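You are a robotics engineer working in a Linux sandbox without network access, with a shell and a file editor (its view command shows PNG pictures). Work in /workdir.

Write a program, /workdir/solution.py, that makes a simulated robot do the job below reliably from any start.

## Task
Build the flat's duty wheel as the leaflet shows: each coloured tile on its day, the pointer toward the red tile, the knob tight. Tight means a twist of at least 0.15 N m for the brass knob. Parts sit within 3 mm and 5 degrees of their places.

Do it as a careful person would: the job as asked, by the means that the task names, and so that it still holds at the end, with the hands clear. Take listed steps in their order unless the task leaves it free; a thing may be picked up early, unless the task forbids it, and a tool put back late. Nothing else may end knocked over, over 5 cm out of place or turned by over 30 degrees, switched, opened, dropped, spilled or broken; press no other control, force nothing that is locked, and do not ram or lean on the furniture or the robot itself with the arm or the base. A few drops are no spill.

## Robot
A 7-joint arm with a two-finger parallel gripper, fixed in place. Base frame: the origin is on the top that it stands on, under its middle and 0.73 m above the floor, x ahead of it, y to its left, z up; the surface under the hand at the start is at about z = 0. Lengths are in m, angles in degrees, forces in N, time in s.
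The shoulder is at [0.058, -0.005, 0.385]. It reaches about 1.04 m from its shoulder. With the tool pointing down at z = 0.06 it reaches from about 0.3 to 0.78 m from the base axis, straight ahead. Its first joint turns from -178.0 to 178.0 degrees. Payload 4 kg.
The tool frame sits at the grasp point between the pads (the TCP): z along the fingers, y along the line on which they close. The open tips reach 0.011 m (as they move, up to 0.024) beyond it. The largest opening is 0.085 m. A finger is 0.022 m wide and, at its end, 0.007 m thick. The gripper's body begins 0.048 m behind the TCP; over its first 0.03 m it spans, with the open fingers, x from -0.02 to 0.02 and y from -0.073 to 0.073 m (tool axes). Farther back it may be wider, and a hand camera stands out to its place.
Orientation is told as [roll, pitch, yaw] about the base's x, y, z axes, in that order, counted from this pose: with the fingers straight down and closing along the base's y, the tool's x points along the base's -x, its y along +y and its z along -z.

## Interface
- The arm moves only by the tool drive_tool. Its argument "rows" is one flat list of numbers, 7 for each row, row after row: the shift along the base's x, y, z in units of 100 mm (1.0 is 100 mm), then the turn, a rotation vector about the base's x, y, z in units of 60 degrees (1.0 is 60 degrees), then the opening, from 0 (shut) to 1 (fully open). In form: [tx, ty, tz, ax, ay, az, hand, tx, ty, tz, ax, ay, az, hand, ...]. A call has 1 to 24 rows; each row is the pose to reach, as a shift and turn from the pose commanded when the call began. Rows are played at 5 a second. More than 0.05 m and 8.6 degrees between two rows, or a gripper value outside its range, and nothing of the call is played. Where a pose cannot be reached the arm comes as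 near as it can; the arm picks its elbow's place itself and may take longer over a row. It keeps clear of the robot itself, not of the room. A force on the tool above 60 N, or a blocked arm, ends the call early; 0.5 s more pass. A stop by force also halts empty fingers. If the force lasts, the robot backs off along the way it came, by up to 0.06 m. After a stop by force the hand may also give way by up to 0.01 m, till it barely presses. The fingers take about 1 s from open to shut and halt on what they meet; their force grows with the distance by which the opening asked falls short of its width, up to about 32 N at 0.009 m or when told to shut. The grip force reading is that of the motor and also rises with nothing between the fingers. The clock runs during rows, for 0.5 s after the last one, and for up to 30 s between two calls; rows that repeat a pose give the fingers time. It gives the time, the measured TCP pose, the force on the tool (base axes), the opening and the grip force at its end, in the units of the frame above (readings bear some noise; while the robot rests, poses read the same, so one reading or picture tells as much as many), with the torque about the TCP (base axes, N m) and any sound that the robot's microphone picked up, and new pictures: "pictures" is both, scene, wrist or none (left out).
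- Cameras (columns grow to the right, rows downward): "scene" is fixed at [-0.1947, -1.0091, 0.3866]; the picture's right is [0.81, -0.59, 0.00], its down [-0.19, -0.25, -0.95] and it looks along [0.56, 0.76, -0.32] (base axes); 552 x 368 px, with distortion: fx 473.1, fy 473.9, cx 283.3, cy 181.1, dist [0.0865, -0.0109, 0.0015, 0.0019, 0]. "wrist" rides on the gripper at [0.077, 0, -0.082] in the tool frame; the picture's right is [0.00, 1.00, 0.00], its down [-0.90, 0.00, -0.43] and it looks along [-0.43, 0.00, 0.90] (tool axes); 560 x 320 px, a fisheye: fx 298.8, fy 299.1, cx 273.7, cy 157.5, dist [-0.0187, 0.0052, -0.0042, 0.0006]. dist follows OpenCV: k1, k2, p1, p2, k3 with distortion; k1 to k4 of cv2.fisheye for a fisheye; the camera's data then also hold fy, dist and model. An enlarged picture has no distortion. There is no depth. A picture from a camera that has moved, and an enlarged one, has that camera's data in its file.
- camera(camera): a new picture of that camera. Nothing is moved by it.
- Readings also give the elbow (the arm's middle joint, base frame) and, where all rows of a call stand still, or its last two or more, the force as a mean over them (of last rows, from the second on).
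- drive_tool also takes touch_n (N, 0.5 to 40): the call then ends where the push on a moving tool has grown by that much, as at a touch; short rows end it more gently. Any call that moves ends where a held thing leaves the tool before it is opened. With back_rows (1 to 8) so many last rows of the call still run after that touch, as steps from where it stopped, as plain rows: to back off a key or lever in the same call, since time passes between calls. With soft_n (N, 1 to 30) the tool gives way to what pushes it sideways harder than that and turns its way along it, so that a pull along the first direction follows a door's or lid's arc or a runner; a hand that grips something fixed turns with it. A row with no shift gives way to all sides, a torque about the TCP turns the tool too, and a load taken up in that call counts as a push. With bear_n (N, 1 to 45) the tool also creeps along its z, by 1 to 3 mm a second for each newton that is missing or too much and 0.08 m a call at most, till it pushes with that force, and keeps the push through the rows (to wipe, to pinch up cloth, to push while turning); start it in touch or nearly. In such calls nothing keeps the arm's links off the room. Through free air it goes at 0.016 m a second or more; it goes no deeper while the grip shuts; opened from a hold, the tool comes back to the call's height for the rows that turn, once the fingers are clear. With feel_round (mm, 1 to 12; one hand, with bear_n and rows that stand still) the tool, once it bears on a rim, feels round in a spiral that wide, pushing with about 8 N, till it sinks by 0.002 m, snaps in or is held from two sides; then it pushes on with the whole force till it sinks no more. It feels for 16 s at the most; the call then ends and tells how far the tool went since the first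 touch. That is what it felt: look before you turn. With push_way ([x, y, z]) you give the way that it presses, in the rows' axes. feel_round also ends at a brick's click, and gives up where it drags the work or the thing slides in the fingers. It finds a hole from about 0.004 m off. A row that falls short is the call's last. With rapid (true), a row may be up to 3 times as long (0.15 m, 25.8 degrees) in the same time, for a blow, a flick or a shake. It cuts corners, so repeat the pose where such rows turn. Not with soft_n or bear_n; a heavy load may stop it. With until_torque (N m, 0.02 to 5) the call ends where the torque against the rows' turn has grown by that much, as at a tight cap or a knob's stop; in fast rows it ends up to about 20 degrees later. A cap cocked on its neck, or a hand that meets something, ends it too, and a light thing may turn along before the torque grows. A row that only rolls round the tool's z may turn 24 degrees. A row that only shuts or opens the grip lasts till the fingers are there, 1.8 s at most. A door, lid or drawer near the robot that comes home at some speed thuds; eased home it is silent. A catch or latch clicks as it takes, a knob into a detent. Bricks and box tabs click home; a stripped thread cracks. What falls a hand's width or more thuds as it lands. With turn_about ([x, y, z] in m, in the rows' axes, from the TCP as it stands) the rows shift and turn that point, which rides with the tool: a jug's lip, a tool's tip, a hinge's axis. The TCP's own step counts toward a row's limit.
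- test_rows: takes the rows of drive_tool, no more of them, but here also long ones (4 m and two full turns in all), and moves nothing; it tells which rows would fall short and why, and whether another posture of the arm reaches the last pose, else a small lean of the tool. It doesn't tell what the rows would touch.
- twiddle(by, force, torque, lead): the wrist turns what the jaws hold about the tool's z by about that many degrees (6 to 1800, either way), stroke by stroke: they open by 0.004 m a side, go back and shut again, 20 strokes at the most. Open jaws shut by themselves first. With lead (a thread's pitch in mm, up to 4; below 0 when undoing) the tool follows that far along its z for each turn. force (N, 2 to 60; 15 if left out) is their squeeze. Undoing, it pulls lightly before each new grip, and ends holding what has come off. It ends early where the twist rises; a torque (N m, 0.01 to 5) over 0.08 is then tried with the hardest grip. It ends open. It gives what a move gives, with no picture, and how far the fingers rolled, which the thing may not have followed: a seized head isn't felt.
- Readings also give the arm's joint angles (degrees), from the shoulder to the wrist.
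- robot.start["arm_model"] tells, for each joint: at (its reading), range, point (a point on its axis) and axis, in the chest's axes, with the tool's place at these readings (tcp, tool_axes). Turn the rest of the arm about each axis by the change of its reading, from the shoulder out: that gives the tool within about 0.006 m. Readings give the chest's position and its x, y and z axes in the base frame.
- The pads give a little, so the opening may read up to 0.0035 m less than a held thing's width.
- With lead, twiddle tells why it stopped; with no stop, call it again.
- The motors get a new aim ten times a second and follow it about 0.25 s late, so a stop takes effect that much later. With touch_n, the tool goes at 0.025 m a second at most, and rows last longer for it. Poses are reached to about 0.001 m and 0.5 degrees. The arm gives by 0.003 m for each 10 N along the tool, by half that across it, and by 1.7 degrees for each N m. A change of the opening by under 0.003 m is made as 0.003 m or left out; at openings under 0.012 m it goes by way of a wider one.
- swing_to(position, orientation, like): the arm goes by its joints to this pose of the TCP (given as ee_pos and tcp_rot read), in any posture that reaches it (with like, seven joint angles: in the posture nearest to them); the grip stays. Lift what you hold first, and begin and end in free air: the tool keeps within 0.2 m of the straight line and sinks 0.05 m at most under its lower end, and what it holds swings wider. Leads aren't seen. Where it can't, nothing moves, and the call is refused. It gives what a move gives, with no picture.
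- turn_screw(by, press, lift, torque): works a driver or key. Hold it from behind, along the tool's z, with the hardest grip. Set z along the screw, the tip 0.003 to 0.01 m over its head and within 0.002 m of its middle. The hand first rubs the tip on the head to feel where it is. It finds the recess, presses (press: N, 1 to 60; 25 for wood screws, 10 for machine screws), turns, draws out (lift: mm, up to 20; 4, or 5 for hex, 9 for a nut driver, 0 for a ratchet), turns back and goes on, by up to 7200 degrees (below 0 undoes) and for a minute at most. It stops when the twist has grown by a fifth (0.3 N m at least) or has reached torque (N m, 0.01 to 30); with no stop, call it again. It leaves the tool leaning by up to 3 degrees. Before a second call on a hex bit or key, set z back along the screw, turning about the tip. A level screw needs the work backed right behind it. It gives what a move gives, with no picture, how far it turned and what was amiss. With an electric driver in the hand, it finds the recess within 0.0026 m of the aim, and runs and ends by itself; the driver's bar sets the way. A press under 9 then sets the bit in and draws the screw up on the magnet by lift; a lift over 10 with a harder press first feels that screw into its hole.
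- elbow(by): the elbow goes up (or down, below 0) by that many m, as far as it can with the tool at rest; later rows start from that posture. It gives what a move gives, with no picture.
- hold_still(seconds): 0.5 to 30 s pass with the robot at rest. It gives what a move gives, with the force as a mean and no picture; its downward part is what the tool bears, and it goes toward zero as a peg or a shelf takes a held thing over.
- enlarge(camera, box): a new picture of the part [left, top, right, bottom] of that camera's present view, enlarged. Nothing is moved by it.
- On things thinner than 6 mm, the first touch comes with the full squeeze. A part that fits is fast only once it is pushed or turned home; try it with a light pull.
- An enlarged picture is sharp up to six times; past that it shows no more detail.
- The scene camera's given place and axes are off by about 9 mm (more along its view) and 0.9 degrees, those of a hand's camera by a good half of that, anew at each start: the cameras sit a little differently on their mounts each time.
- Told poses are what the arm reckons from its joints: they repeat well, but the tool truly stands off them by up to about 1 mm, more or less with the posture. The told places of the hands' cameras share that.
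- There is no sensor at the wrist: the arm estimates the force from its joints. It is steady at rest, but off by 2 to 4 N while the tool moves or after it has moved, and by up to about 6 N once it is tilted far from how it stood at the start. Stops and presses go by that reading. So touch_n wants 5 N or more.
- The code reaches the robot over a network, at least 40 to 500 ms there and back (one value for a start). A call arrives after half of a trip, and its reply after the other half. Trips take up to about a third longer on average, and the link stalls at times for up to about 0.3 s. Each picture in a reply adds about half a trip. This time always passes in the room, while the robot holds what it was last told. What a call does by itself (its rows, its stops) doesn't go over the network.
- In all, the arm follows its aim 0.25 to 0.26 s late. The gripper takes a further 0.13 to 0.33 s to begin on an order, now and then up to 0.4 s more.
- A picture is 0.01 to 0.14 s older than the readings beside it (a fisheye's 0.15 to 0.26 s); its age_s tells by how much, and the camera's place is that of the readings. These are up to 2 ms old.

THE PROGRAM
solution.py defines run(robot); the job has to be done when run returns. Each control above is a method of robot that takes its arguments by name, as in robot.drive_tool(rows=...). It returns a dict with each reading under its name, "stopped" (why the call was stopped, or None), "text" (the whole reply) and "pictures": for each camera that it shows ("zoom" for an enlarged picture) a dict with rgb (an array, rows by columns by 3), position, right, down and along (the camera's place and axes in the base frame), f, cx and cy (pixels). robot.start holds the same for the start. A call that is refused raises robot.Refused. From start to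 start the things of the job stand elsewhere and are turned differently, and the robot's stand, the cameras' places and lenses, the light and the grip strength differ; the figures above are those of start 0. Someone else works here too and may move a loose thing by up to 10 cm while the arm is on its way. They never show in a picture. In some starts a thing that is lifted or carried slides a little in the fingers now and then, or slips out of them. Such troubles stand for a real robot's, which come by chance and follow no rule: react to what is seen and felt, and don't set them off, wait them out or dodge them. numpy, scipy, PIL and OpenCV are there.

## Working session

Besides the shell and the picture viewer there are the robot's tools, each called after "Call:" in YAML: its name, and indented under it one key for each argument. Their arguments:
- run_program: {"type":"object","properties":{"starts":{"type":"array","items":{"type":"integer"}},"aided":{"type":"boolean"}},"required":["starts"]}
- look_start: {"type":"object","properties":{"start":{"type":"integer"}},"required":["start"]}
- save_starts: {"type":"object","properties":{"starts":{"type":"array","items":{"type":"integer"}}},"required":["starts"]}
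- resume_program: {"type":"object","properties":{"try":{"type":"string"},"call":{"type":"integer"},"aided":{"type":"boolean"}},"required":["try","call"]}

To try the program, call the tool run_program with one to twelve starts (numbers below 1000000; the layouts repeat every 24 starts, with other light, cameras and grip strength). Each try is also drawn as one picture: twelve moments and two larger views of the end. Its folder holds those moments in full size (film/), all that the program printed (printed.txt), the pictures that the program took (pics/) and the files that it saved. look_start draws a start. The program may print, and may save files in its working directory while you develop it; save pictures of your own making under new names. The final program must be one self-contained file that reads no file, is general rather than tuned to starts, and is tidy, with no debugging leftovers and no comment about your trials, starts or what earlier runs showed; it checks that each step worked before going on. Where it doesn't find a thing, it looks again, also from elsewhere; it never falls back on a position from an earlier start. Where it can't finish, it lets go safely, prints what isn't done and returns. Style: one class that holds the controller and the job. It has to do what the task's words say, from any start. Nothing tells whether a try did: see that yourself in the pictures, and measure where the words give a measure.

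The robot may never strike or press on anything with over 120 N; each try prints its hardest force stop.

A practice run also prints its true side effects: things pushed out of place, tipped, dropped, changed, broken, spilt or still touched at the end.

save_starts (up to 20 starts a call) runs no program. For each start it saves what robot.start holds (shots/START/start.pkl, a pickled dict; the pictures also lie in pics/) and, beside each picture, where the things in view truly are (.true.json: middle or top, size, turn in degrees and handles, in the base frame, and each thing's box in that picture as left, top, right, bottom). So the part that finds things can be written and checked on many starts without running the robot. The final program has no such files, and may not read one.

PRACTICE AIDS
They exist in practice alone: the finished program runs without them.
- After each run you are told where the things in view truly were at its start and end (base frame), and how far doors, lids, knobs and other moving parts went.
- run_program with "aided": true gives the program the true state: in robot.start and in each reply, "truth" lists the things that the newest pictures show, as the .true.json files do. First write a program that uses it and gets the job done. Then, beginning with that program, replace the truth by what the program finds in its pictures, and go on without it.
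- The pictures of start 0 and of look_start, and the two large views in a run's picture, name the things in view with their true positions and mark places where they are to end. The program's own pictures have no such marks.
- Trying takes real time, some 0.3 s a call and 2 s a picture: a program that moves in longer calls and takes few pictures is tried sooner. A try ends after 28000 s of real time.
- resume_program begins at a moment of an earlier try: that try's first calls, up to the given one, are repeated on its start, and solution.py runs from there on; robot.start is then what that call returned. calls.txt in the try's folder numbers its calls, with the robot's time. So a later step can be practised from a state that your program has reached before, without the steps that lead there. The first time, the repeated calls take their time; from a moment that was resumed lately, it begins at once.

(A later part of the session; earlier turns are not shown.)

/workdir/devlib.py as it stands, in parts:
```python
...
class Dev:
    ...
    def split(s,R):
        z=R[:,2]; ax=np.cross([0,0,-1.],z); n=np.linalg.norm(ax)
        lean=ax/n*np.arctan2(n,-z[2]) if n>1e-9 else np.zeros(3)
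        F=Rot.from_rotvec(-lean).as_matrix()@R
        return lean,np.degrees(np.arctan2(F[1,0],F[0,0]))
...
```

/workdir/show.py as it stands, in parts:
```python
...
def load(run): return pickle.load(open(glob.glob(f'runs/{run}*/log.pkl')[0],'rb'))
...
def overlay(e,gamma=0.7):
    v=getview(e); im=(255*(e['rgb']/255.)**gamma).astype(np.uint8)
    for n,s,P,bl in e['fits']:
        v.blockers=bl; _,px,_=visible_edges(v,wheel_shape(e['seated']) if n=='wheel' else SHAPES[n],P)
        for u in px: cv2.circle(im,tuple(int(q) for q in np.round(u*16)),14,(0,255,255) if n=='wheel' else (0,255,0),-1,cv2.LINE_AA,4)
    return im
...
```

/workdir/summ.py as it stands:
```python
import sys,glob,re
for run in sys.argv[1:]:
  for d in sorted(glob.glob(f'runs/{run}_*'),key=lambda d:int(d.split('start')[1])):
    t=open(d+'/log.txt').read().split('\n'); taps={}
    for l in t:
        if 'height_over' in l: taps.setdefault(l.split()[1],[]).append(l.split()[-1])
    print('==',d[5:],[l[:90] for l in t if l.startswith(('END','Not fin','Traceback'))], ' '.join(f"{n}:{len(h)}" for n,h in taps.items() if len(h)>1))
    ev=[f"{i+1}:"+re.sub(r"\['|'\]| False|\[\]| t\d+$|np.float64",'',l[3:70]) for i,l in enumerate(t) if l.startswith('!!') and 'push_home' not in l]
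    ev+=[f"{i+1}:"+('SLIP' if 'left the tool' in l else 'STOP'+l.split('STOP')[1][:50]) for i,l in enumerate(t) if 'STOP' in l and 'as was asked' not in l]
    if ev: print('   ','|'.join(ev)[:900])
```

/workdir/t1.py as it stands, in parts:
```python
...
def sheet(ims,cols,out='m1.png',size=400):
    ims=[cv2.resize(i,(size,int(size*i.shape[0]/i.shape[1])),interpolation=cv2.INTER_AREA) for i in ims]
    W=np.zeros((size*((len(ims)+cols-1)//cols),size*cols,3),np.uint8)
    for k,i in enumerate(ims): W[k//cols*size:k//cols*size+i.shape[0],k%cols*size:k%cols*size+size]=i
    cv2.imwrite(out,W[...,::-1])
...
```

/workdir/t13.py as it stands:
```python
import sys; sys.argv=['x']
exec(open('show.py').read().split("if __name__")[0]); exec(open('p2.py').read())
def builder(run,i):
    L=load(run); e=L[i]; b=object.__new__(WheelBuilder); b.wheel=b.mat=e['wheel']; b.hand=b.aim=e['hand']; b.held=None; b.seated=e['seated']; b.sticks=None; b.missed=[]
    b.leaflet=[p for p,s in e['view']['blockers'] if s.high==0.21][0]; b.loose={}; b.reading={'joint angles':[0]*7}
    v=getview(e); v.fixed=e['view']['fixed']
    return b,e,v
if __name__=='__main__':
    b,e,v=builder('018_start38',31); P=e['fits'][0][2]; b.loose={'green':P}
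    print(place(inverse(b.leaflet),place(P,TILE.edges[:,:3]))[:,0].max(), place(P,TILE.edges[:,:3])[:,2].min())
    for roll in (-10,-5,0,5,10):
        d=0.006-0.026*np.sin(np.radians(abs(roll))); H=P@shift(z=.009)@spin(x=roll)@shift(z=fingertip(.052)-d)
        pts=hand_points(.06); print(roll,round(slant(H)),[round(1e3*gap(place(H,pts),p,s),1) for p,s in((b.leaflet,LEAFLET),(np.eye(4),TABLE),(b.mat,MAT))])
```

Call:
run_program:
  starts: [43,45,46]
  aided: true

```text
start 43: the program ran to its end; ended at 125 s after 68 calls; force stops 0; side effects: none; picture: runs/019_start43/film.png
truly, at the start (base frame, m): red duty tile middle [0.411, -0.527, 0.016], turned -101.0 degrees; blue duty tile middle [0.285, 0.005, 0.016], turned -102.0 degrees; white duty tile middle [0.265, -0.662, 0.016], turned 115.0 degrees; green duty tile middle [0.376, -0.108, 0.016], turned -70.0 degrees; orange duty tile middle [0.417, 0.078, 0.016], turned -44.0 degrees; purple duty tile middle [0.285, -0.525, 0.016], turned -99.0 degrees; yellow duty tile middle [0.285, -0.125, 0.016], turned -87.0 degrees; wooden collar middle [0.185, -0.125, 0.017], turned -90.0 degrees; black pointer middle [0.195, -0.642, 0.023], turned -180.0 degrees; brass knob middle [0.185, -0.015, 0.021], turned -90.0 degrees
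truly, at the end (base frame, m): red duty tile middle [0.365, -0.325, 0.034], turned -90.0 degrees; blue duty tile middle [0.285, 0.005, 0.016], turned -102.0 degrees; white duty tile middle [0.265, -0.662, 0.016], turned 115.0 degrees; green duty tile middle [0.376, -0.108, 0.016], turned -70.0 degrees; orange duty tile middle [0.417, 0.078, 0.016], turned -44.0 degrees; purple duty tile middle [0.285, -0.525, 0.016], turned -99.0 degrees; yellow duty tile middle [0.285, -0.125, 0.016], turned -87.0 degrees; wooden collar middle [0.278, -0.086, 0.028], turned -92.0 degrees; black pointer middle [0.195, -0.642, 0.023], turned -180.0 degrees; brass knob middle [0.185, -0.015, 0.021], turned -90.0 degrees; duty wheel base middle [0.309, -0.325, 0.037], turned -90.0 degrees; grey craft mat middle [0.295, -0.325, 0.009], turned -90.0 degrees; duty wheel leaflet middle [0.607, -0.3, 0.133], turned -96.0 degrees
Not finished: there is no room for the fingers at the collar. Still to do: collar, pointer, knob
END t 125.0 seated 1

start 45: the program ran to its end; ended at 468 s after 172 calls; force stops 0; side effects: none; picture: runs/019_start45/film.png
truly, at the start (base frame, m): red duty tile middle [0.436, -0.455, 0.016], turned -78.0 degrees; blue duty tile middle [0.285, 0.144, 0.016], turned -155.0 degrees; white duty tile middle [0.268, -0.595, 0.016], turned 124.0 degrees; green duty tile middle [0.427, -0.087, 0.016], turned -123.0 degrees; orange duty tile middle [0.435, 0.076, 0.016], turned -144.0 degrees; purple duty tile middle [0.285, -0.475, 0.016], turned -99.0 degrees; yellow duty tile middle [0.285, -0.075, 0.016], turned -87.0 degrees; wooden collar middle [0.105, -0.358, 0.009], turned 175.0 degrees; black pointer middle [0.195, -0.592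, 0.023], turned -180.0 degrees; brass knob middle [0.185, 0.035, 0.021], turned -90.0 degrees; duty wheel leaflet middle [0.642, -0.209, 0.133], turned -89.0 degrees; duty wheel base middle [0.309, -0.275, 0.037], turned -90.0 degrees; grey craft mat middle [0.295, -0.275, 0.009], turned -90.0 degrees
truly, at the end (base frame, m): red duty tile middle [0.365, -0.275, 0.034], turned -90.0 degrees; blue duty tile middle [0.285, 0.144, 0.016], turned -155.0 degrees; white duty tile middle [0.268, -0.595, 0.016], turned 124.0 degrees; green duty tile middle [0.427, -0.087, 0.016], turned -123.0 degrees; orange duty tile middle [0.435, 0.076, 0.016], turned -144.0 degrees; purple duty tile middle [0.285, -0.475, 0.016], turned -99.0 degrees; yellow duty tile middle [0.285, -0.075, 0.016], turned -87.0 degrees; wooden collar middle [0.294, -0.275, 0.035], turned 158.0 degrees; black pointer middle [0.312, -0.275, 0.049], turned -90.0 degrees; brass knob middle [0.295, -0.274, 0.067], turned -117.0 degrees; duty wheel base middle [0.308, -0.274, 0.037], turned -90.0 degrees; grey craft mat middle [0.295, -0.275, 0.009], turned -90.0 degrees; duty wheel leaflet middle [0.642, -0.209, 0.133], turned -89.0 degrees
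END t 467.6 seated 4

start 46: the program ran to its end; ended at 590 s after 179 calls; force stops 0; side effects: none; picture: runs/019_start46/film.png
truly, at the start (base frame, m): red duty tile middle [0.422, -0.511, 0.016], turned 145.0 degrees; blue duty tile middle [0.307, -0.024, 0.016], turned 176.0 degrees; white duty tile middle [0.355, -0.625, 0.016], turned -130.0 degrees; green duty tile middle [0.46, -0.132, 0.016], turned 90.0 degrees; orange duty tile middle [0.379, 0.056, 0.016], turned 164.0 degrees; purple duty tile middle [0.307, -0.499, 0.016], turned -175.0 degrees; yellow duty tile middle [0.285, -0.125, 0.016], turned -87.0 degrees; wooden collar middle [0.11, -0.361, 0.009], turned -1.0 degrees; black pointer middle [0.195, -0.642, 0.023], turned -180.0 degrees; brass knob middle [0.185, -0.015, 0.021], turned -90.0 degrees; duty wheel base middle [0.309, -0.325, 0.037], turned -90.0 degrees; duty wheel leaflet middle [0.616, -0.443, 0.133], turned -89.0 degrees; grey craft mat middle [0.295, -0.325, 0.009], turned -90.0 degrees
truly, at the end (base frame, m): red duty tile middle [0.361, -0.34, 0.034], turned -104.0 degrees; blue duty tile middle [0.307, -0.024, 0.016], turned 176.0 degrees; white duty tile middle [0.355, -0.625, 0.016], turned -130.0 degrees; green duty tile middle [0.46, -0.132, 0.016], turned 90.0 degrees; orange duty tile middle [0.379, 0.056, 0.016], turned 164.0 degrees; purple duty tile middle [0.307, -0.499, 0.016], turned -175.0 degrees; yellow duty tile middle [0.285, -0.125, 0.016], turned -87.0 degrees; wooden collar middle [0.293, -0.324, 0.035], turned -37.0 degrees; black pointer middle [0.309, -0.328, 0.049], turned -104.0 degrees; brass knob middle [0.293, -0.324, 0.067], turned 164.0 degrees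; duty wheel base middle [0.306, -0.327, 0.037], turned -104.0 degrees; grey craft mat middle [0.295, -0.325, 0.009], turned -90.0 degrees; duty wheel leaflet middle [0.616, -0.443, 0.133], turned -89.0 degrees
END t 590.3 seated 4
```

```bash
cd /workdir; python3 summ.py 019; grep -n "TOPPLE\|before\|after\|elbow" runs/019_*/log.txt | cut -c1-160; echo; tail -22 runs/019_start43/log.txt | cut -c1-190
```

```text
== 019_start43 ['Not finished: there is no room for the fingers at the collar. Still to do: collar, pointer', 'END t 125.0 seated 1'] 
    29:before [([0.411, -0.527, 0.016], 0)]|40:slide red [409.9 -526.5 16.8 y-98.7 t3.2]|41:after [([0.409, -0.526, 0.016], 0)]|86:TOPPLE collar [([0.278, -0.086, 0.028], 41)]
== 019_start45 ['END t 467.6 seated 4'] collar:3 pointer:7
    29:before [([0.436, -0.455, 0.016], 0)]|40:slide red [436.3 -455.7 11.6 y-78.0 t1.3]|41:after [([0.436, -0.455, 0.016], 0)]|87:TOPPLE collar [([0.265, -0.06, 0.032], 0)]|212:TOPPLE knob [([0.351, -0.502, 0.023], 90)]
== 019_start46 ['END t 590.3 seated 4'] knob:2
    29:before [([0.422, -0.511, 0.016], 0)]|40:slide red [421.3 -510.4 12.9 y145.2 t2.0]|41:after [([0.422, -0.511, 0.016], 0)]|94:TOPPLE collar [([0.294, -0.063, 0.025], 28)]|193:TOPPLE knob [([0.336, -0.097, 0.021], 180)]|237:tighten 
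runs/019_start43/log.txt:17:    elbow -9 None
runs/019_start43/log.txt:29:!! before [([0.411, -0.527, 0.016], 0)]
runs/019_start43/log.txt:31:    elbow -1 None
runs/019_start43/log.txt:41:!! after [([0.409, -0.526, 0.016], 0)]
runs/019_start43/log.txt:48:    elbow 7 None
runs/019_start43/log.txt:61:    elbow 9 None
runs/019_start43/log.txt:74:    elbow -7 None
runs/019_start43/log.txt:79:    elbow 2 None
runs/019_start43/log.txt:81:    elbow 2 None
runs/019_start43/log.txt:84:    elbow 1 None
runs/019_start43/log.txt:86:!! TOPPLE collar [([0.278, -0.086, 0.028], 41)]
runs/019_start43/log.txt:87:    elbow 1 None
runs/019_start45/log.txt:10:    elbow 50 None
runs/019_start45/log.txt:29:!! before [([0.436, -0.455, 0.016], 0)]
runs/019_start45/log.txt:31:    elbow -17 None
runs/019_start45/log.txt:41:!! after [([0.436, -0.455, 0.016], 0)]
runs/019_start45/log.txt:48:    elbow -12 None
runs/019_start45/log.txt:61:    elbow -15 None
runs/019_start45/log.txt:74:    elbow -56 None
runs/019_start45/log.txt:78:    elbow -43 None
runs/019_start45/log.txt:80:    elbow -22 None
runs/019_start45/log.txt:82:    elbow -22 None
runs/019_start45/log.txt:85:    elbow -20 None
runs/019_start45/log.txt:87:!! TOPPLE collar [([0.265, -0.06, 0.032], 0)]
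runs/019_start45/log.txt:88:    elbow -20 None
runs/019_start45/log.txt:101:    elbow -34 None
runs/019_start45/log.txt:124:    elbow -24 None
runs/019_start45/log.txt:137:    elbow -8 None
runs/019_start45/log.txt:168:    elbow -43 None
runs/019_start45/log.txt:181:    elbow -42 None
runs/019_start45/log.txt:185:    elbow -26 None
runs/019_start45/log.txt:188:    elbow -86 None
runs/019_start45/log.txt:193:    elbow -69 None
runs/019_start45/log.txt:199:    elbow -51 None
runs/019_start45/log.txt:203:    elbow -50 None
runs/019_start45/log.txt:205:    elbow -12 None
runs/019_start45/log.txt:207:    elbow -12 None
runs/019_start45/log.txt:210:    elbow -10 None
runs/019_start45/log.txt:212:!! TOPPLE knob [([0.351, -0.502, 0.023], 90)]
runs/019_start45/log.txt:213:    elbow -10 None
runs/019_start45/log.txt:235:    elbow -28 None
runs/019_start45/log.txt:241:    elbow -37 None
runs/019_start45/log.txt:251:    elbow -9 None
runs/019_start45/log.txt:269:    elbow 66 None
runs/019_start46/log.txt:10:    elbow 55 None
runs/019_start46/log.txt:29:!! before [([0.422, -0.511, 0.016], 0)]
runs/019_start46/log.txt:31:    elbow -6 None
runs/019_start46/log.txt:41:!! after [([0.422, -0.511, 0.016], 0)]
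runs/019_start46/log.txt:48:    elbow -9 None
runs/019_start46/log.txt:65:    elbow -47 None
runs/019_start46/log.txt:73:    elbow -16 None
runs/019_start46/log.txt:82:    elbow 5 None
runs/019_start46/log.txt:87:    elbow 28 None
runs/019_start46/log.txt:89:    elbow 28 None
runs/019_start46/log.txt:92:    elbow 26 None
runs/019_start46/log.txt:94:!! TOPPLE collar [([0.294, -0.063, 0.025], 28)]
runs/019_start46/log.txt:95:    elbow 26 None
runs/019_start46/log.txt:108:    elbow 102 None
runs/019_start46/log.txt:112:    elbow 95 None
runs/019_start46/log.txt:126:    elbow 36 None
runs/019_start46/log.txt:139:    elbow 21 None
runs/019_start46/log.txt:152:    elbow 19 None
runs/019_start46/log.txt:165:    elbow 23 None
runs/019_start46/log.txt:171:    elbow -34 None
runs/019_start46/log.txt:181:    elbow 4 None
runs/019_start46/log.txt:186:    elbow 5 None
runs/019_start46/log.txt:188:    elbow 5 None
runs/019_start46/log.txt:191:    elbow 8 None
runs/019_start46/log.txt:193:!! TOPPLE knob [([0.336, -0.097, 0.021], 180)]
runs/019_start46/log.txt:194:    elbow 8 None
runs/019_start46/log.txt:204:    elbow 29 None
runs/019_start46/log.txt:208:    elbow 24 None
runs/019_start46/log.txt:214:    elbow 26 None
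runs/019_start46/log.txt:238:    elbow 28 None
runs/019_start46/log.txt:263:    elbow -15 None
runs/019_start46/log.txt:285:    elbow 60 None

    elbow 2 None
    t108 play n2  [310.8 -114.3 93.5 y-36.2 t58.2] err 0.3 0.1 F[-0.4, 0.2, 1.5] o0.0575 j7 -9.9 
    t109 play n3  [331.1 -129.0 108.8 y-36.2 t58.1] err 0.6 0.0 F[-0.1, 0.3, 0.8] o0.058 j7 -9.7 
    elbow 1 None
    t111 play n2  [331.0 -129.0 108.8 y-36.2 t58.1] err 0.5 0.0 F[0.0, 0.1, 0.9] o0.0281 j7 -9.7 
!! TOPPLE collar [([0.278, -0.086, 0.028], 41)]
    elbow 1 None
    t113 play n2  [331.0 -129.0 108.7 y-36.2 t58.1] err 0.4 0.0 F[-0.1, 0.2, 0.7] o0.0481 j7 -9.7 
    t114 play n5  [382.3 -167.0 148.7 y-36.2 t58.1] err 0.4 0.0 F[-0.5, 0.2, 1.7] o0.0481 j7 -9.2 
    t117 play n11  [340.0 -126.5 233.3 y-24.6 t8.7] err 1.0 0.3 F[1.3, 0.2, 0.3] o0.0849 j7 -9.2 
  #17 collar 0.44 [274.3 -84.3 12.8 y0.6 t14.6] collar  
  #17 collar 0.55 [336.7 -232.7 22.8 y-41.7 t105.7] collar  seat [41.6 91.2 -3.3 y-41.6 t105.7]
hunt ['collar'] True t117
  plan collar None
    t122 play n5  [355.5 -236.5 135.9 y-38.7 t0.6] err 1.3 0.3 F[1.6, 0.6, 0.9] o0.0849 j7 -8.8 
  #18 collar 0.56 [341.0 -233.4 17.9 y-25.4 t84.0] collar  seat [45.8 90.5 -8.2 y-25.4 t84.0]
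  #18 collar 0.24 [355.1 -245.1 36.3 y-2.0 t5.8] collar  seat [60.0 78.7 10.3 y-2.0 t5.8]
  #18 collar 0.42 [361.8 -223.3 6.7 y-40.4 t89.9] collar  
  plan collar None
Not finished: there is no room for the fingers at the collar. Still to do: collar, pointer, knob
    t125 play n4  [355.9 -236.4 220.9 y-38.6 t0.5] err 1.0 0.1 F[0.4, 1.4, 0.2] o0.0849 j7 -6.0 
END t 125.0 seated 1
```

```bash
cd /workdir; sed -n 30,40p runs/019_start45/log.txt | cut -c1-200; echo; sed -n '193,300p' runs/019_start46/log.txt | grep -v "^    elbow" | cut -c1-175 | grep -v "play n[0-9]*  .*err [01]\.[0-9] 0\." ; grep -n elbow runs/019_start46/calls.txt | head
```

```text
    t50 play n6  [435.8 -454.7 123.5 y-50.5 t0.1] err 0.7 0.1 F[1.3, -0.3, -1.2] o0.0851 j7 -16.9 
    elbow -17 None
    t52 play n2  [435.8 -454.8 123.5 y-50.5 t0.1] err 0.4 0.1 F[1.3, -0.3, -1.2] o0.0 j7 -16.9 
    t54 play n7  [435.0 -454.8 59.9 y-50.5 t0.1] err 0.5 0.1 F[-1.3, -0.7, -2.5] o0.0 j7 -17.6 
    t56 play n11 {'touch_n': 5} [435.0 -454.7 46.7 y-50.5 t0.1] err 6.4 0.1 F[0.6, -0.9, -0.8] o0.0 j7 -17.8 STOP stopped in row 9: the force on the tool changed by as much as was asked; the commanded
    t59 play n12 {'bear_n': 7} [435.4 -496.5 47.5 y-50.6 t0.1] err 2.0 0.1 F[0.4, 0.6, 7.7] o0.0 j7 -12.9 
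    t61 play n5  [435.0 -494.7 117.2 y-50.5 t0.1] err 4.8 0.0 F[0.6, -0.8, -2.5] o0.0 j7 -11.6 
    t62 play n4  [432.8 -490.2 232.5 y-52.6 t17.7] err 3.3 0.2 F[1.1, -1.0, -0.1] o0.0729 j7 -19.2 
  #12 red 0.83 [436.3 -455.7 11.6 y-78.0 t1.3] red  
hunt ['red'] True t62
!! slide red [436.3 -455.7 11.6 y-78.0 t1.3]

!! TOPPLE knob [([0.336, -0.097, 0.021], 180)]
  #29 knob 0.94 [333.5 -93.2 5.0 y0.9 t12.0] knob  
  #29 knob 0.68 [321.0 -88.0 5.7 y13.3 t55.5] knob  
  #29 knob 0.49 [296.2 -131.2 64.4 y177.2 t105.6] knob  
  #29 knob 0.69 [336.7 -96.2 39.4 y179.5 t177.0] knob  
hunt ['knob'] True t223
  plan knob ('[338.6 -97.7 37.3 y-15.1 t12.0]', 4, '[-0.0 0.0 -33.0 y-0.0 t0.0]', 0.048)
  #30 knob 0.67 [335.1 -97.3 -1.1 y7.1 t1.1] knob  
  plan knob ('[335.7 -97.7 32.2 y-15.0 t0.0]', 5, '[0.0 -0.0 -33.0 y-0.0 t0.0]', 0.048)
  #31 knob 0.73 [334.0 -97.3 -0.2 y7.2 t1.8] knob  
  plan knob ('[334.7 -97.7 32.8 y-15.0 t0.0]', 5, '[0.0 0.0 -33.0 y0.0 t0.0]', 0.048)
    t237 play n8 {'touch_n': 8} [334.4 -97.8 32.4 y-14.8 t0.1] err 0.5 0.2 F[0.2, -0.9, 3.5] o0.0483 j7 30.5 
    t240 play n7 {'touch_n': 8} [334.6 -97.5 58.0 y-14.9 t0.1] err 0.2 0.0 F[0.0, -1.1, -1.6] o0.0317 j7 30.4 
take ['knob'] True t240
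  #32 knob 0.57 [293.1 -323.9 70.0 y-50.2 t1.0] knob inhand [-0.6 0.0 -34.5 y0.0 t1.0] was [0.0 0.0 -33.0 y0.0 t0.0] seat [-0.8 0.1 16.1 y-49.9 t1.0]
  grip True [-1.0 -0.1 -34.5 y1.9 t0.0]
  #32 wheel 0.82 [293.4 -323.8 26.1 y-0.1 t0.2]
  #33 knob 0.58 [293.9 -324.0 72.0 y-49.9 t0.9] knob inhand [-0.7 -0.2 -34.9 y2.1 t0.9] was [-1.0 -0.1 -34.5 y1.9 t0.0] seat [0.5 -0.2 18.1 y-49.8 t0.9]
  grip True [-1.2 -0.3 -35.2 y2.3 t0.1]
  #33 wheel 0.82 [293.3 -324.1 26.1 y-0.2 t0.2]
line_up [] True t245
    t249 play n8 {'touch_n': 6} [294.5 -325.3 90.8 y-52.5 t0.0] err 0.5 0.0 F[1.0, -0.4, 0.4] o0.0317 j7 29.1 
  height_over knob off(hand) [ 0.48 -0.07] 1.7
push_home [] True t249
  twiddle {'by': 720, 'force': 15, 'torque': 0.25, 'lead': 1.25} None {'fingers rolled': 720.0, 'strokes': 5, 'ee_pos': [0.2952, -0.3227, 0.0898], 'tcp_rot': [-0.4, 0.1, -52.6
  twiddle {'by': 720, 'force': 15, 'torque': 0.25, 'lead': 1.25} the grip shut on nothing {'fingers rolled': 580.0, 'strokes': 4, 'ee_pos': [0.2942, -0.3234, 0.0892], 'tcp_rot
  twiddle {'by': 720, 'force': 15, 'torque': 0.25, 'lead': 1.25} the jaws are shut, and hold nothing {'fingers rolled': 0.0, 'strokes': 0, 'ee_pos': [0.2942, -0.3234, 0.0892],
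  twiddle {'by': 720, 'force': 15, 'torque': 0.25, 'lead': 1.25} the jaws are shut, and hold nothing {'fingers rolled': 0.0, 'strokes': 0, 'ee_pos': [0.2942, -0.3234, 0.0892],
  twiddle {'by': 720, 'force': 15, 'torque': 0.25, 'lead': 1.25} the jaws are shut, and hold nothing {'fingers rolled': 0.0, 'strokes': 0, 'ee_pos': [0.2942, -0.3234, 0.0892],
  twiddle {'by': 720, 'force': 15, 'torque': 0.25, 'lead': 1.25} the jaws are shut, and hold nothing {'fingers rolled': 0.0, 'strokes': 0, 'ee_pos': [0.2942, -0.3234, 0.0892],
!! tighten [] False t371
  plan knob ('[293.9 -322.2 87.0 y-90.0 t0.7]', -36, '[0.0 0.0 -33.0 y0.0 t0.0]', 0.048)
  #34 knob 0.36 [293.4 -334.8 48.8 y-93.3 t5.5] None  seat [0.2 -10.7 -5.1 y-93.1 t5.5]
  #34 knob 0.32 [292.5 -338.4 39.6 y-3.1 t2.1] None  seat [-0.7 -14.3 -14.4 y-2.9 t2.1]
  #34 knob 0.48 [305.2 -346.1 36.3 y0.9 t67.7] None  seat [12.0 -22.0 -17.6 y1.1 t67.7]
  #34 knob 0.29 [300.5 -329.6 50.0 y-4.0 t89.0] knob  seat [7.2 -5.4 -3.9 y-3.9 t89.0]
  #34 knob 0.26 [300.0 -336.2 61.8 y-176.7 t174.4] knob  seat [6.7 -12.0 7.9 y-176.5 t174.4]
  #35 knob 0.57 [303.7 -276.3 33.1 y4.2 t13.7] knob  seat [10.3 47.9 -20.8 y4.3 t13.7]
  #35 knob 0.42 [287.1 -277.8 56.0 y2.6 t70.3] knob  seat [-6.3 46.3 2.1 y2.8 t70.3]
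  #35 knob 0.41 [254.6 -321.4 30.7 y142.9 t95.3] None  seat [-38.7 2.7 -23.2 y143.1 t95.3]
  #35 knob 0.27 [305.7 -284.6 61.4 y178.9 t177.5] knob  seat [12.3 39.6 7.5 y179.1 t177.5]
hunt ['knob'] True t378
  plan knob ('[307.2 -269.3 65.2 y-73.4 t13.7]', -27, '[0.0 -0.0 -33.0 y-0.0 t0.0]', 0.048)
  #36 knob 0.76 [302.7 -279.9 34.5 y0.8 t41.0] knob  seat [9.3 44.3 -19.5 y1.0 t41.0]
  plan knob ('[305.1 -258.4 59.4 y-85.1 t41.0]', -41, '[0.0 0.0 -33.0 y-0.0 t0.0]', 0.048)
  #37 knob 0.84 [302.9 -281.1 34.3 y-1.8 t44.7] knob  seat [9.5 43.0 -19.6 y-1.6 t44.7]
  plan knob ('[305.2 -258.0 57.8 y-85.4 t44.7]', -42, '[0.0 0.0 -33.0 y0.0 t0.0]', 0.048)
    t389 play n8 {'touch_n': 8} [305.1 -258.2 57.2 y-85.4 t44.5] err 0.6 0.3 F[1.5, 0.2, 3.0] o0.0477 j7 -57.5 
    t390 play n2  [309.4 -257.8 58.4 y-85.8 t45.0] err 4.3 0.7 F[5.3, -0.7, 4.6] o0.032 j7 -57.6 
    t393 play n11 {'touch_n': 8} [304.8 -257.4 103.1 y-85.5 t44.9] err 1.8 0.2 F[0.8, -1.5, -2.4] o0.032 j7 -53.1 
take ['knob'] True t393
  #38 knob 0.67 [292.8 -325.7 71.9 y-50.6 t1.3] knob inhand [1.7 -0.3 -33.7 y-0.5 t0.9] was [0.0 0.0 -33.0 y0.0 t0.0] seat [-0.4 -1.5 18.0 y-50.4 t1.3]
  grip True [1.8 -0.1 -33.6 y-2.9 t0.0]
  #38 wheel 0.82 [291.9 -323.5 25.8 y0.2 t0.2]
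  #39 knob 0.70 [291.2 -323.3 71.3 y-50.1 t0.8] knob inhand [1.1 -0.7 -34.0 y-3.0 t0.9] was [1.8 -0.1 -33.6 y-2.9 t0.0] seat [-0.7 0.1 17.4 y-50.3 t0.8]
  grip True [1.4 -0.5 -33.9 y-3.8 t0.1]
  #39 wheel 0.84 [291.7 -323.8 25.9 y0.3 t0.2]
line_up [] True t397
    t400 play n8 {'touch_n': 6} [290.6 -322.4 95.7 y-45.7 t0.1] err 6.4 0.2 F[1.4, -0.3, 1.2] o0.032 j7 1.2 STOP stopped in row 6: the force on the tool changed by as much as 
  height_over knob off(hand) [-0.29 -0.33] 7.9
push_home [] True t400
  twiddle {'by': 720, 'force': 15, 'torque': 0.25, 'lead': 1.25} None {'fingers rolled': 720.0, 'strokes': 5, 'ee_pos': [0.2924, -0.324, 0.0955], 'tcp_rot': [0.5, 0.0, -46.2],
  twiddle {'by': 720, 'force': 15, 'torque': 0.25, 'lead': 1.25} None {'fingers rolled': 720.0, 'strokes': 5, 'ee_pos': [0.2917, -0.3242, 0.0943], 'tcp_rot': [0.7, -0.5, -46.6
  twiddle {'by': 720, 'force': 15, 'torque': 0.25, 'lead': 1.25} None {'fingers rolled': 720.0, 'strokes': 5, 'ee_pos': [0.2918, -0.3238, 0.0929], 'tcp_rot': [0.0, -0.5, -46.3
  twiddle {'by': 720, 'force': 15, 'torque': 0.25, 'lead': 1.25} the twist at the wrist rose to the torque asked for {'fingers rolled': 11.0, 'strokes': 2, 'ee_pos': [0.2919, 
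tighten [] True t586
  #40 wheel 0.51 [293.2 -322.2 26.0 y-11.1 t0.2]
  #40 knob 0.74 [292.9 -321.9 54.6 y-12.6 t0.3] knob  seat [-0.3 0.2 0.7 y-1.5 t0.3]
sits_right ['knob'] True t588
fit ['knob'] None t588
  #41 wheel 0.85 [293.0 -322.6 26.2 y-14.3 t0.3]
  #41 pointer 0.77 [297.9 -323.9 44.2 y-14.1 t0.2] None  seat [-0.9 -0.1 0.2 y0.2 t0.2]
sits_right ['pointer'] True t588
END t 590.3 seated 4
11:11 18.6 s elbow
53:53 94.2 s elbow
78:78 138.6 s elbow
129:129 227.7 s elbow
132:132 231.3 s elbow
```

```bash
cd /workdir; cat > t16.py <<'E'
exec(open('t14.py').read().split("\nif __name__")[0])
L=load('019_start46'); ims=[overlay(L[i]) for i in (30,32,35,37)]
L=load('019_start43'); ims+=[overlay(L[i]) for i in (17,18)]
sheet(ims,3,size=380)
E
python3 t16.py
```

```text
(no output)
```

View /workdir/m1.png

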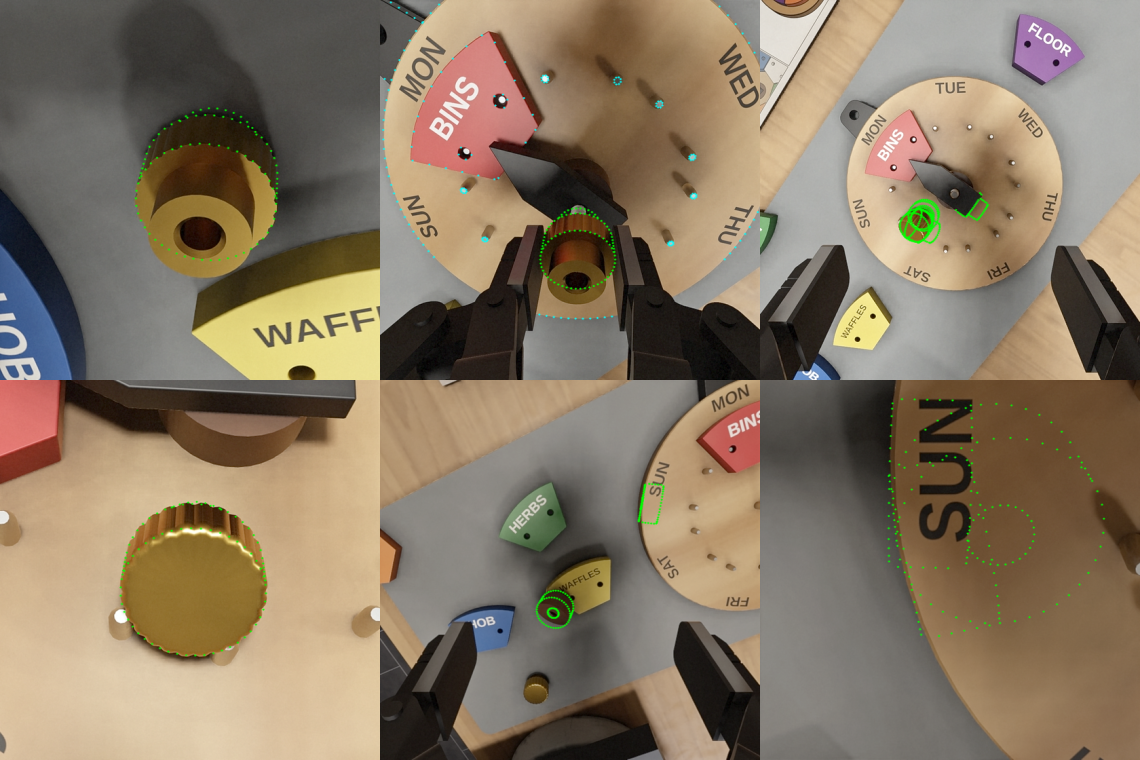

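View /workdir/runs/019_start46/film.png

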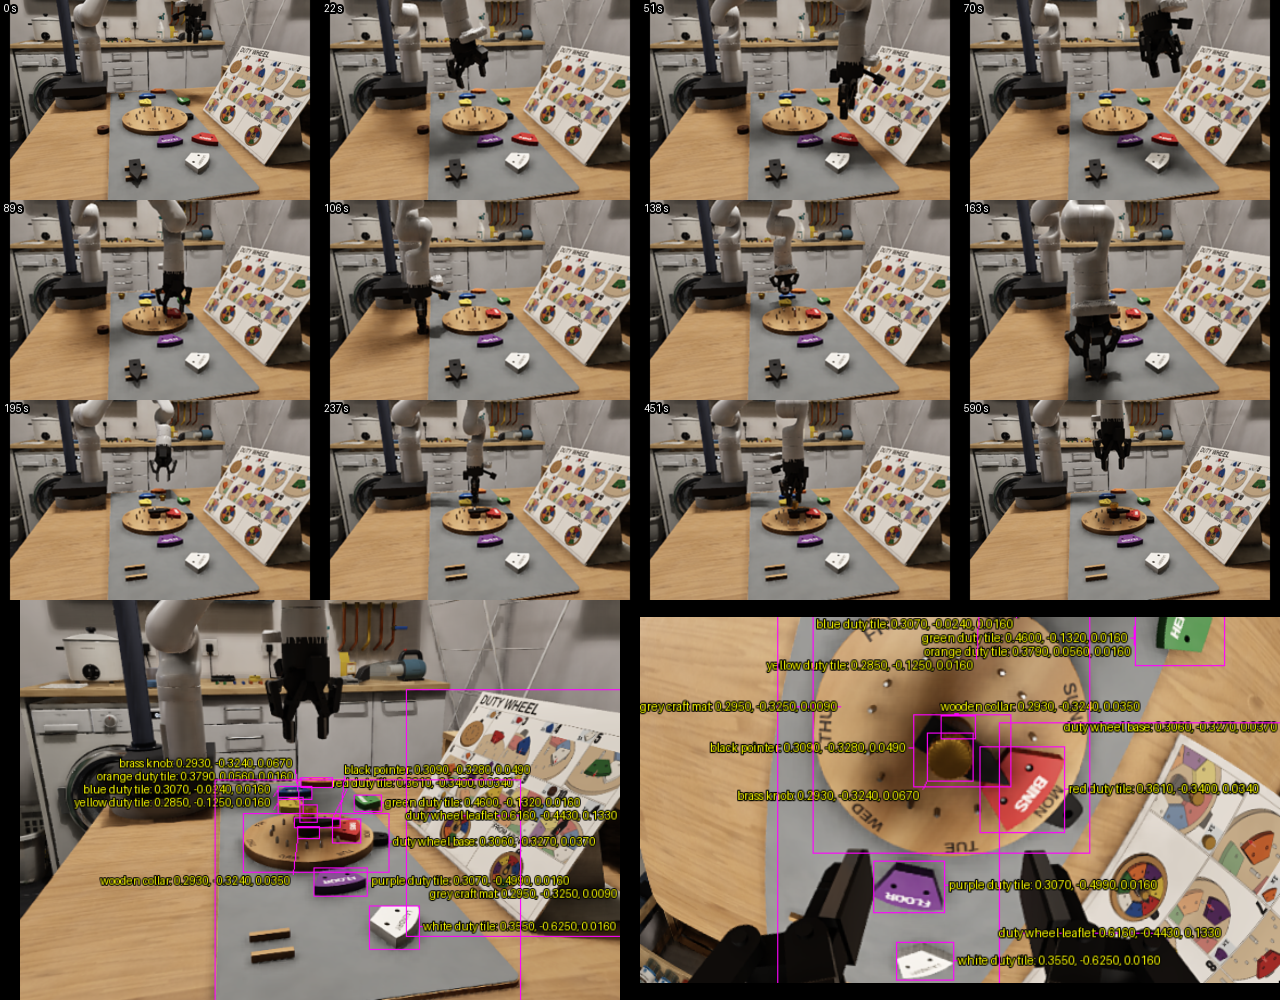

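```bash
cd /workdir; for d in runs/017_* runs/019_start45; do echo -n "${d#runs/} "; grep twiddle $d/log.txt | sed -E "s/.*'fingers rolled': ([0-9.]+).*/\1/" | tr '\n' ' '; grep " wheel 0" $d/log.txt | tail -3 | awk '{printf "%s ", $7}'; echo; done; grep -n -B1 -A1 "elbow" runs/019_start46/calls.txt | head -8; grep -n "j7" runs/019_start46/log.txt | sed -n '1,75p' | awk '{printf "%s ", $NF}' | cut -c1-600
```

```text
017_start25 720.0 720.0 720.0 1.0 y0.8 y0.6 y0.9 
017_start26 720.0 720.0 720.0 11.0 y0.0 y-0.0 y0.0 
017_start27 720.0 720.0 720.0 1.0 y0.6 y0.2 y0.3 
017_start29 720.0 720.0 720.0 8.0 y0.1 y0.1 y0.1 
017_start30 720.0 720.0 720.0 11.0 y-0.3 y-0.1 y-0.3 
017_start31 720.0 720.0 720.0 2.0 y0.4 y0.1 y0.1 
017_start32 720.0 720.0 720.0 1.0 y0.6 y0.5 y0.5 
017_start34 720.0 720.0 720.0 11.0 y0.4 y0.4 y0.4 
017_start36 720.0 720.0 720.0 11.0 y-27.0 y-27.3 y-26.5 
017_start37 720.0 720.0 720.0 2.0 y0.4 y0.3 y0.4 
017_start38 y-0.0 y-0.1 y-0.1 
017_start39 720.0 720.0 720.0 11.0 y0.1 y0.2 y0.2 
019_start45 720.0 720.0 720.0 2.0 y0.2 y0.1 y0.1 
10-10 16.8 s enlarge
11:11 18.6 s elbow
12-12 22.2 s drive_tool
--
52-52 92.0 s enlarge
53:53 94.2 s elbow
54-54 98.0 s drive_tool
--
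-147.0 4.2 28.6 -76.1 -30.3 27.6 -8.8 88.3 69.7 -0.6 2.2 -4.2 10.3 -6.2 -6.2 -6.2 got -2.4 -1.9 -6.8 13.0 11.0 10.3 10.3 10.6 90.4 90.9 90.7 got 89.3 95.6 78.9 87.1 87.1 86.9 86.9 86.3 6.4 6.4 6.4 5.5 5.3 5.3 2.9 8.2 15.4 22.7 30.0 30.0 23.0 37.2 38.4 38.9 got 41.7 35.7 6.8 8.3 8.7 8.7 8.3 71.9 72.1 got 73.0 69.4 25.1 28.1 29.2 29.2 28.7 55.7 got 54.9 54.5 
```

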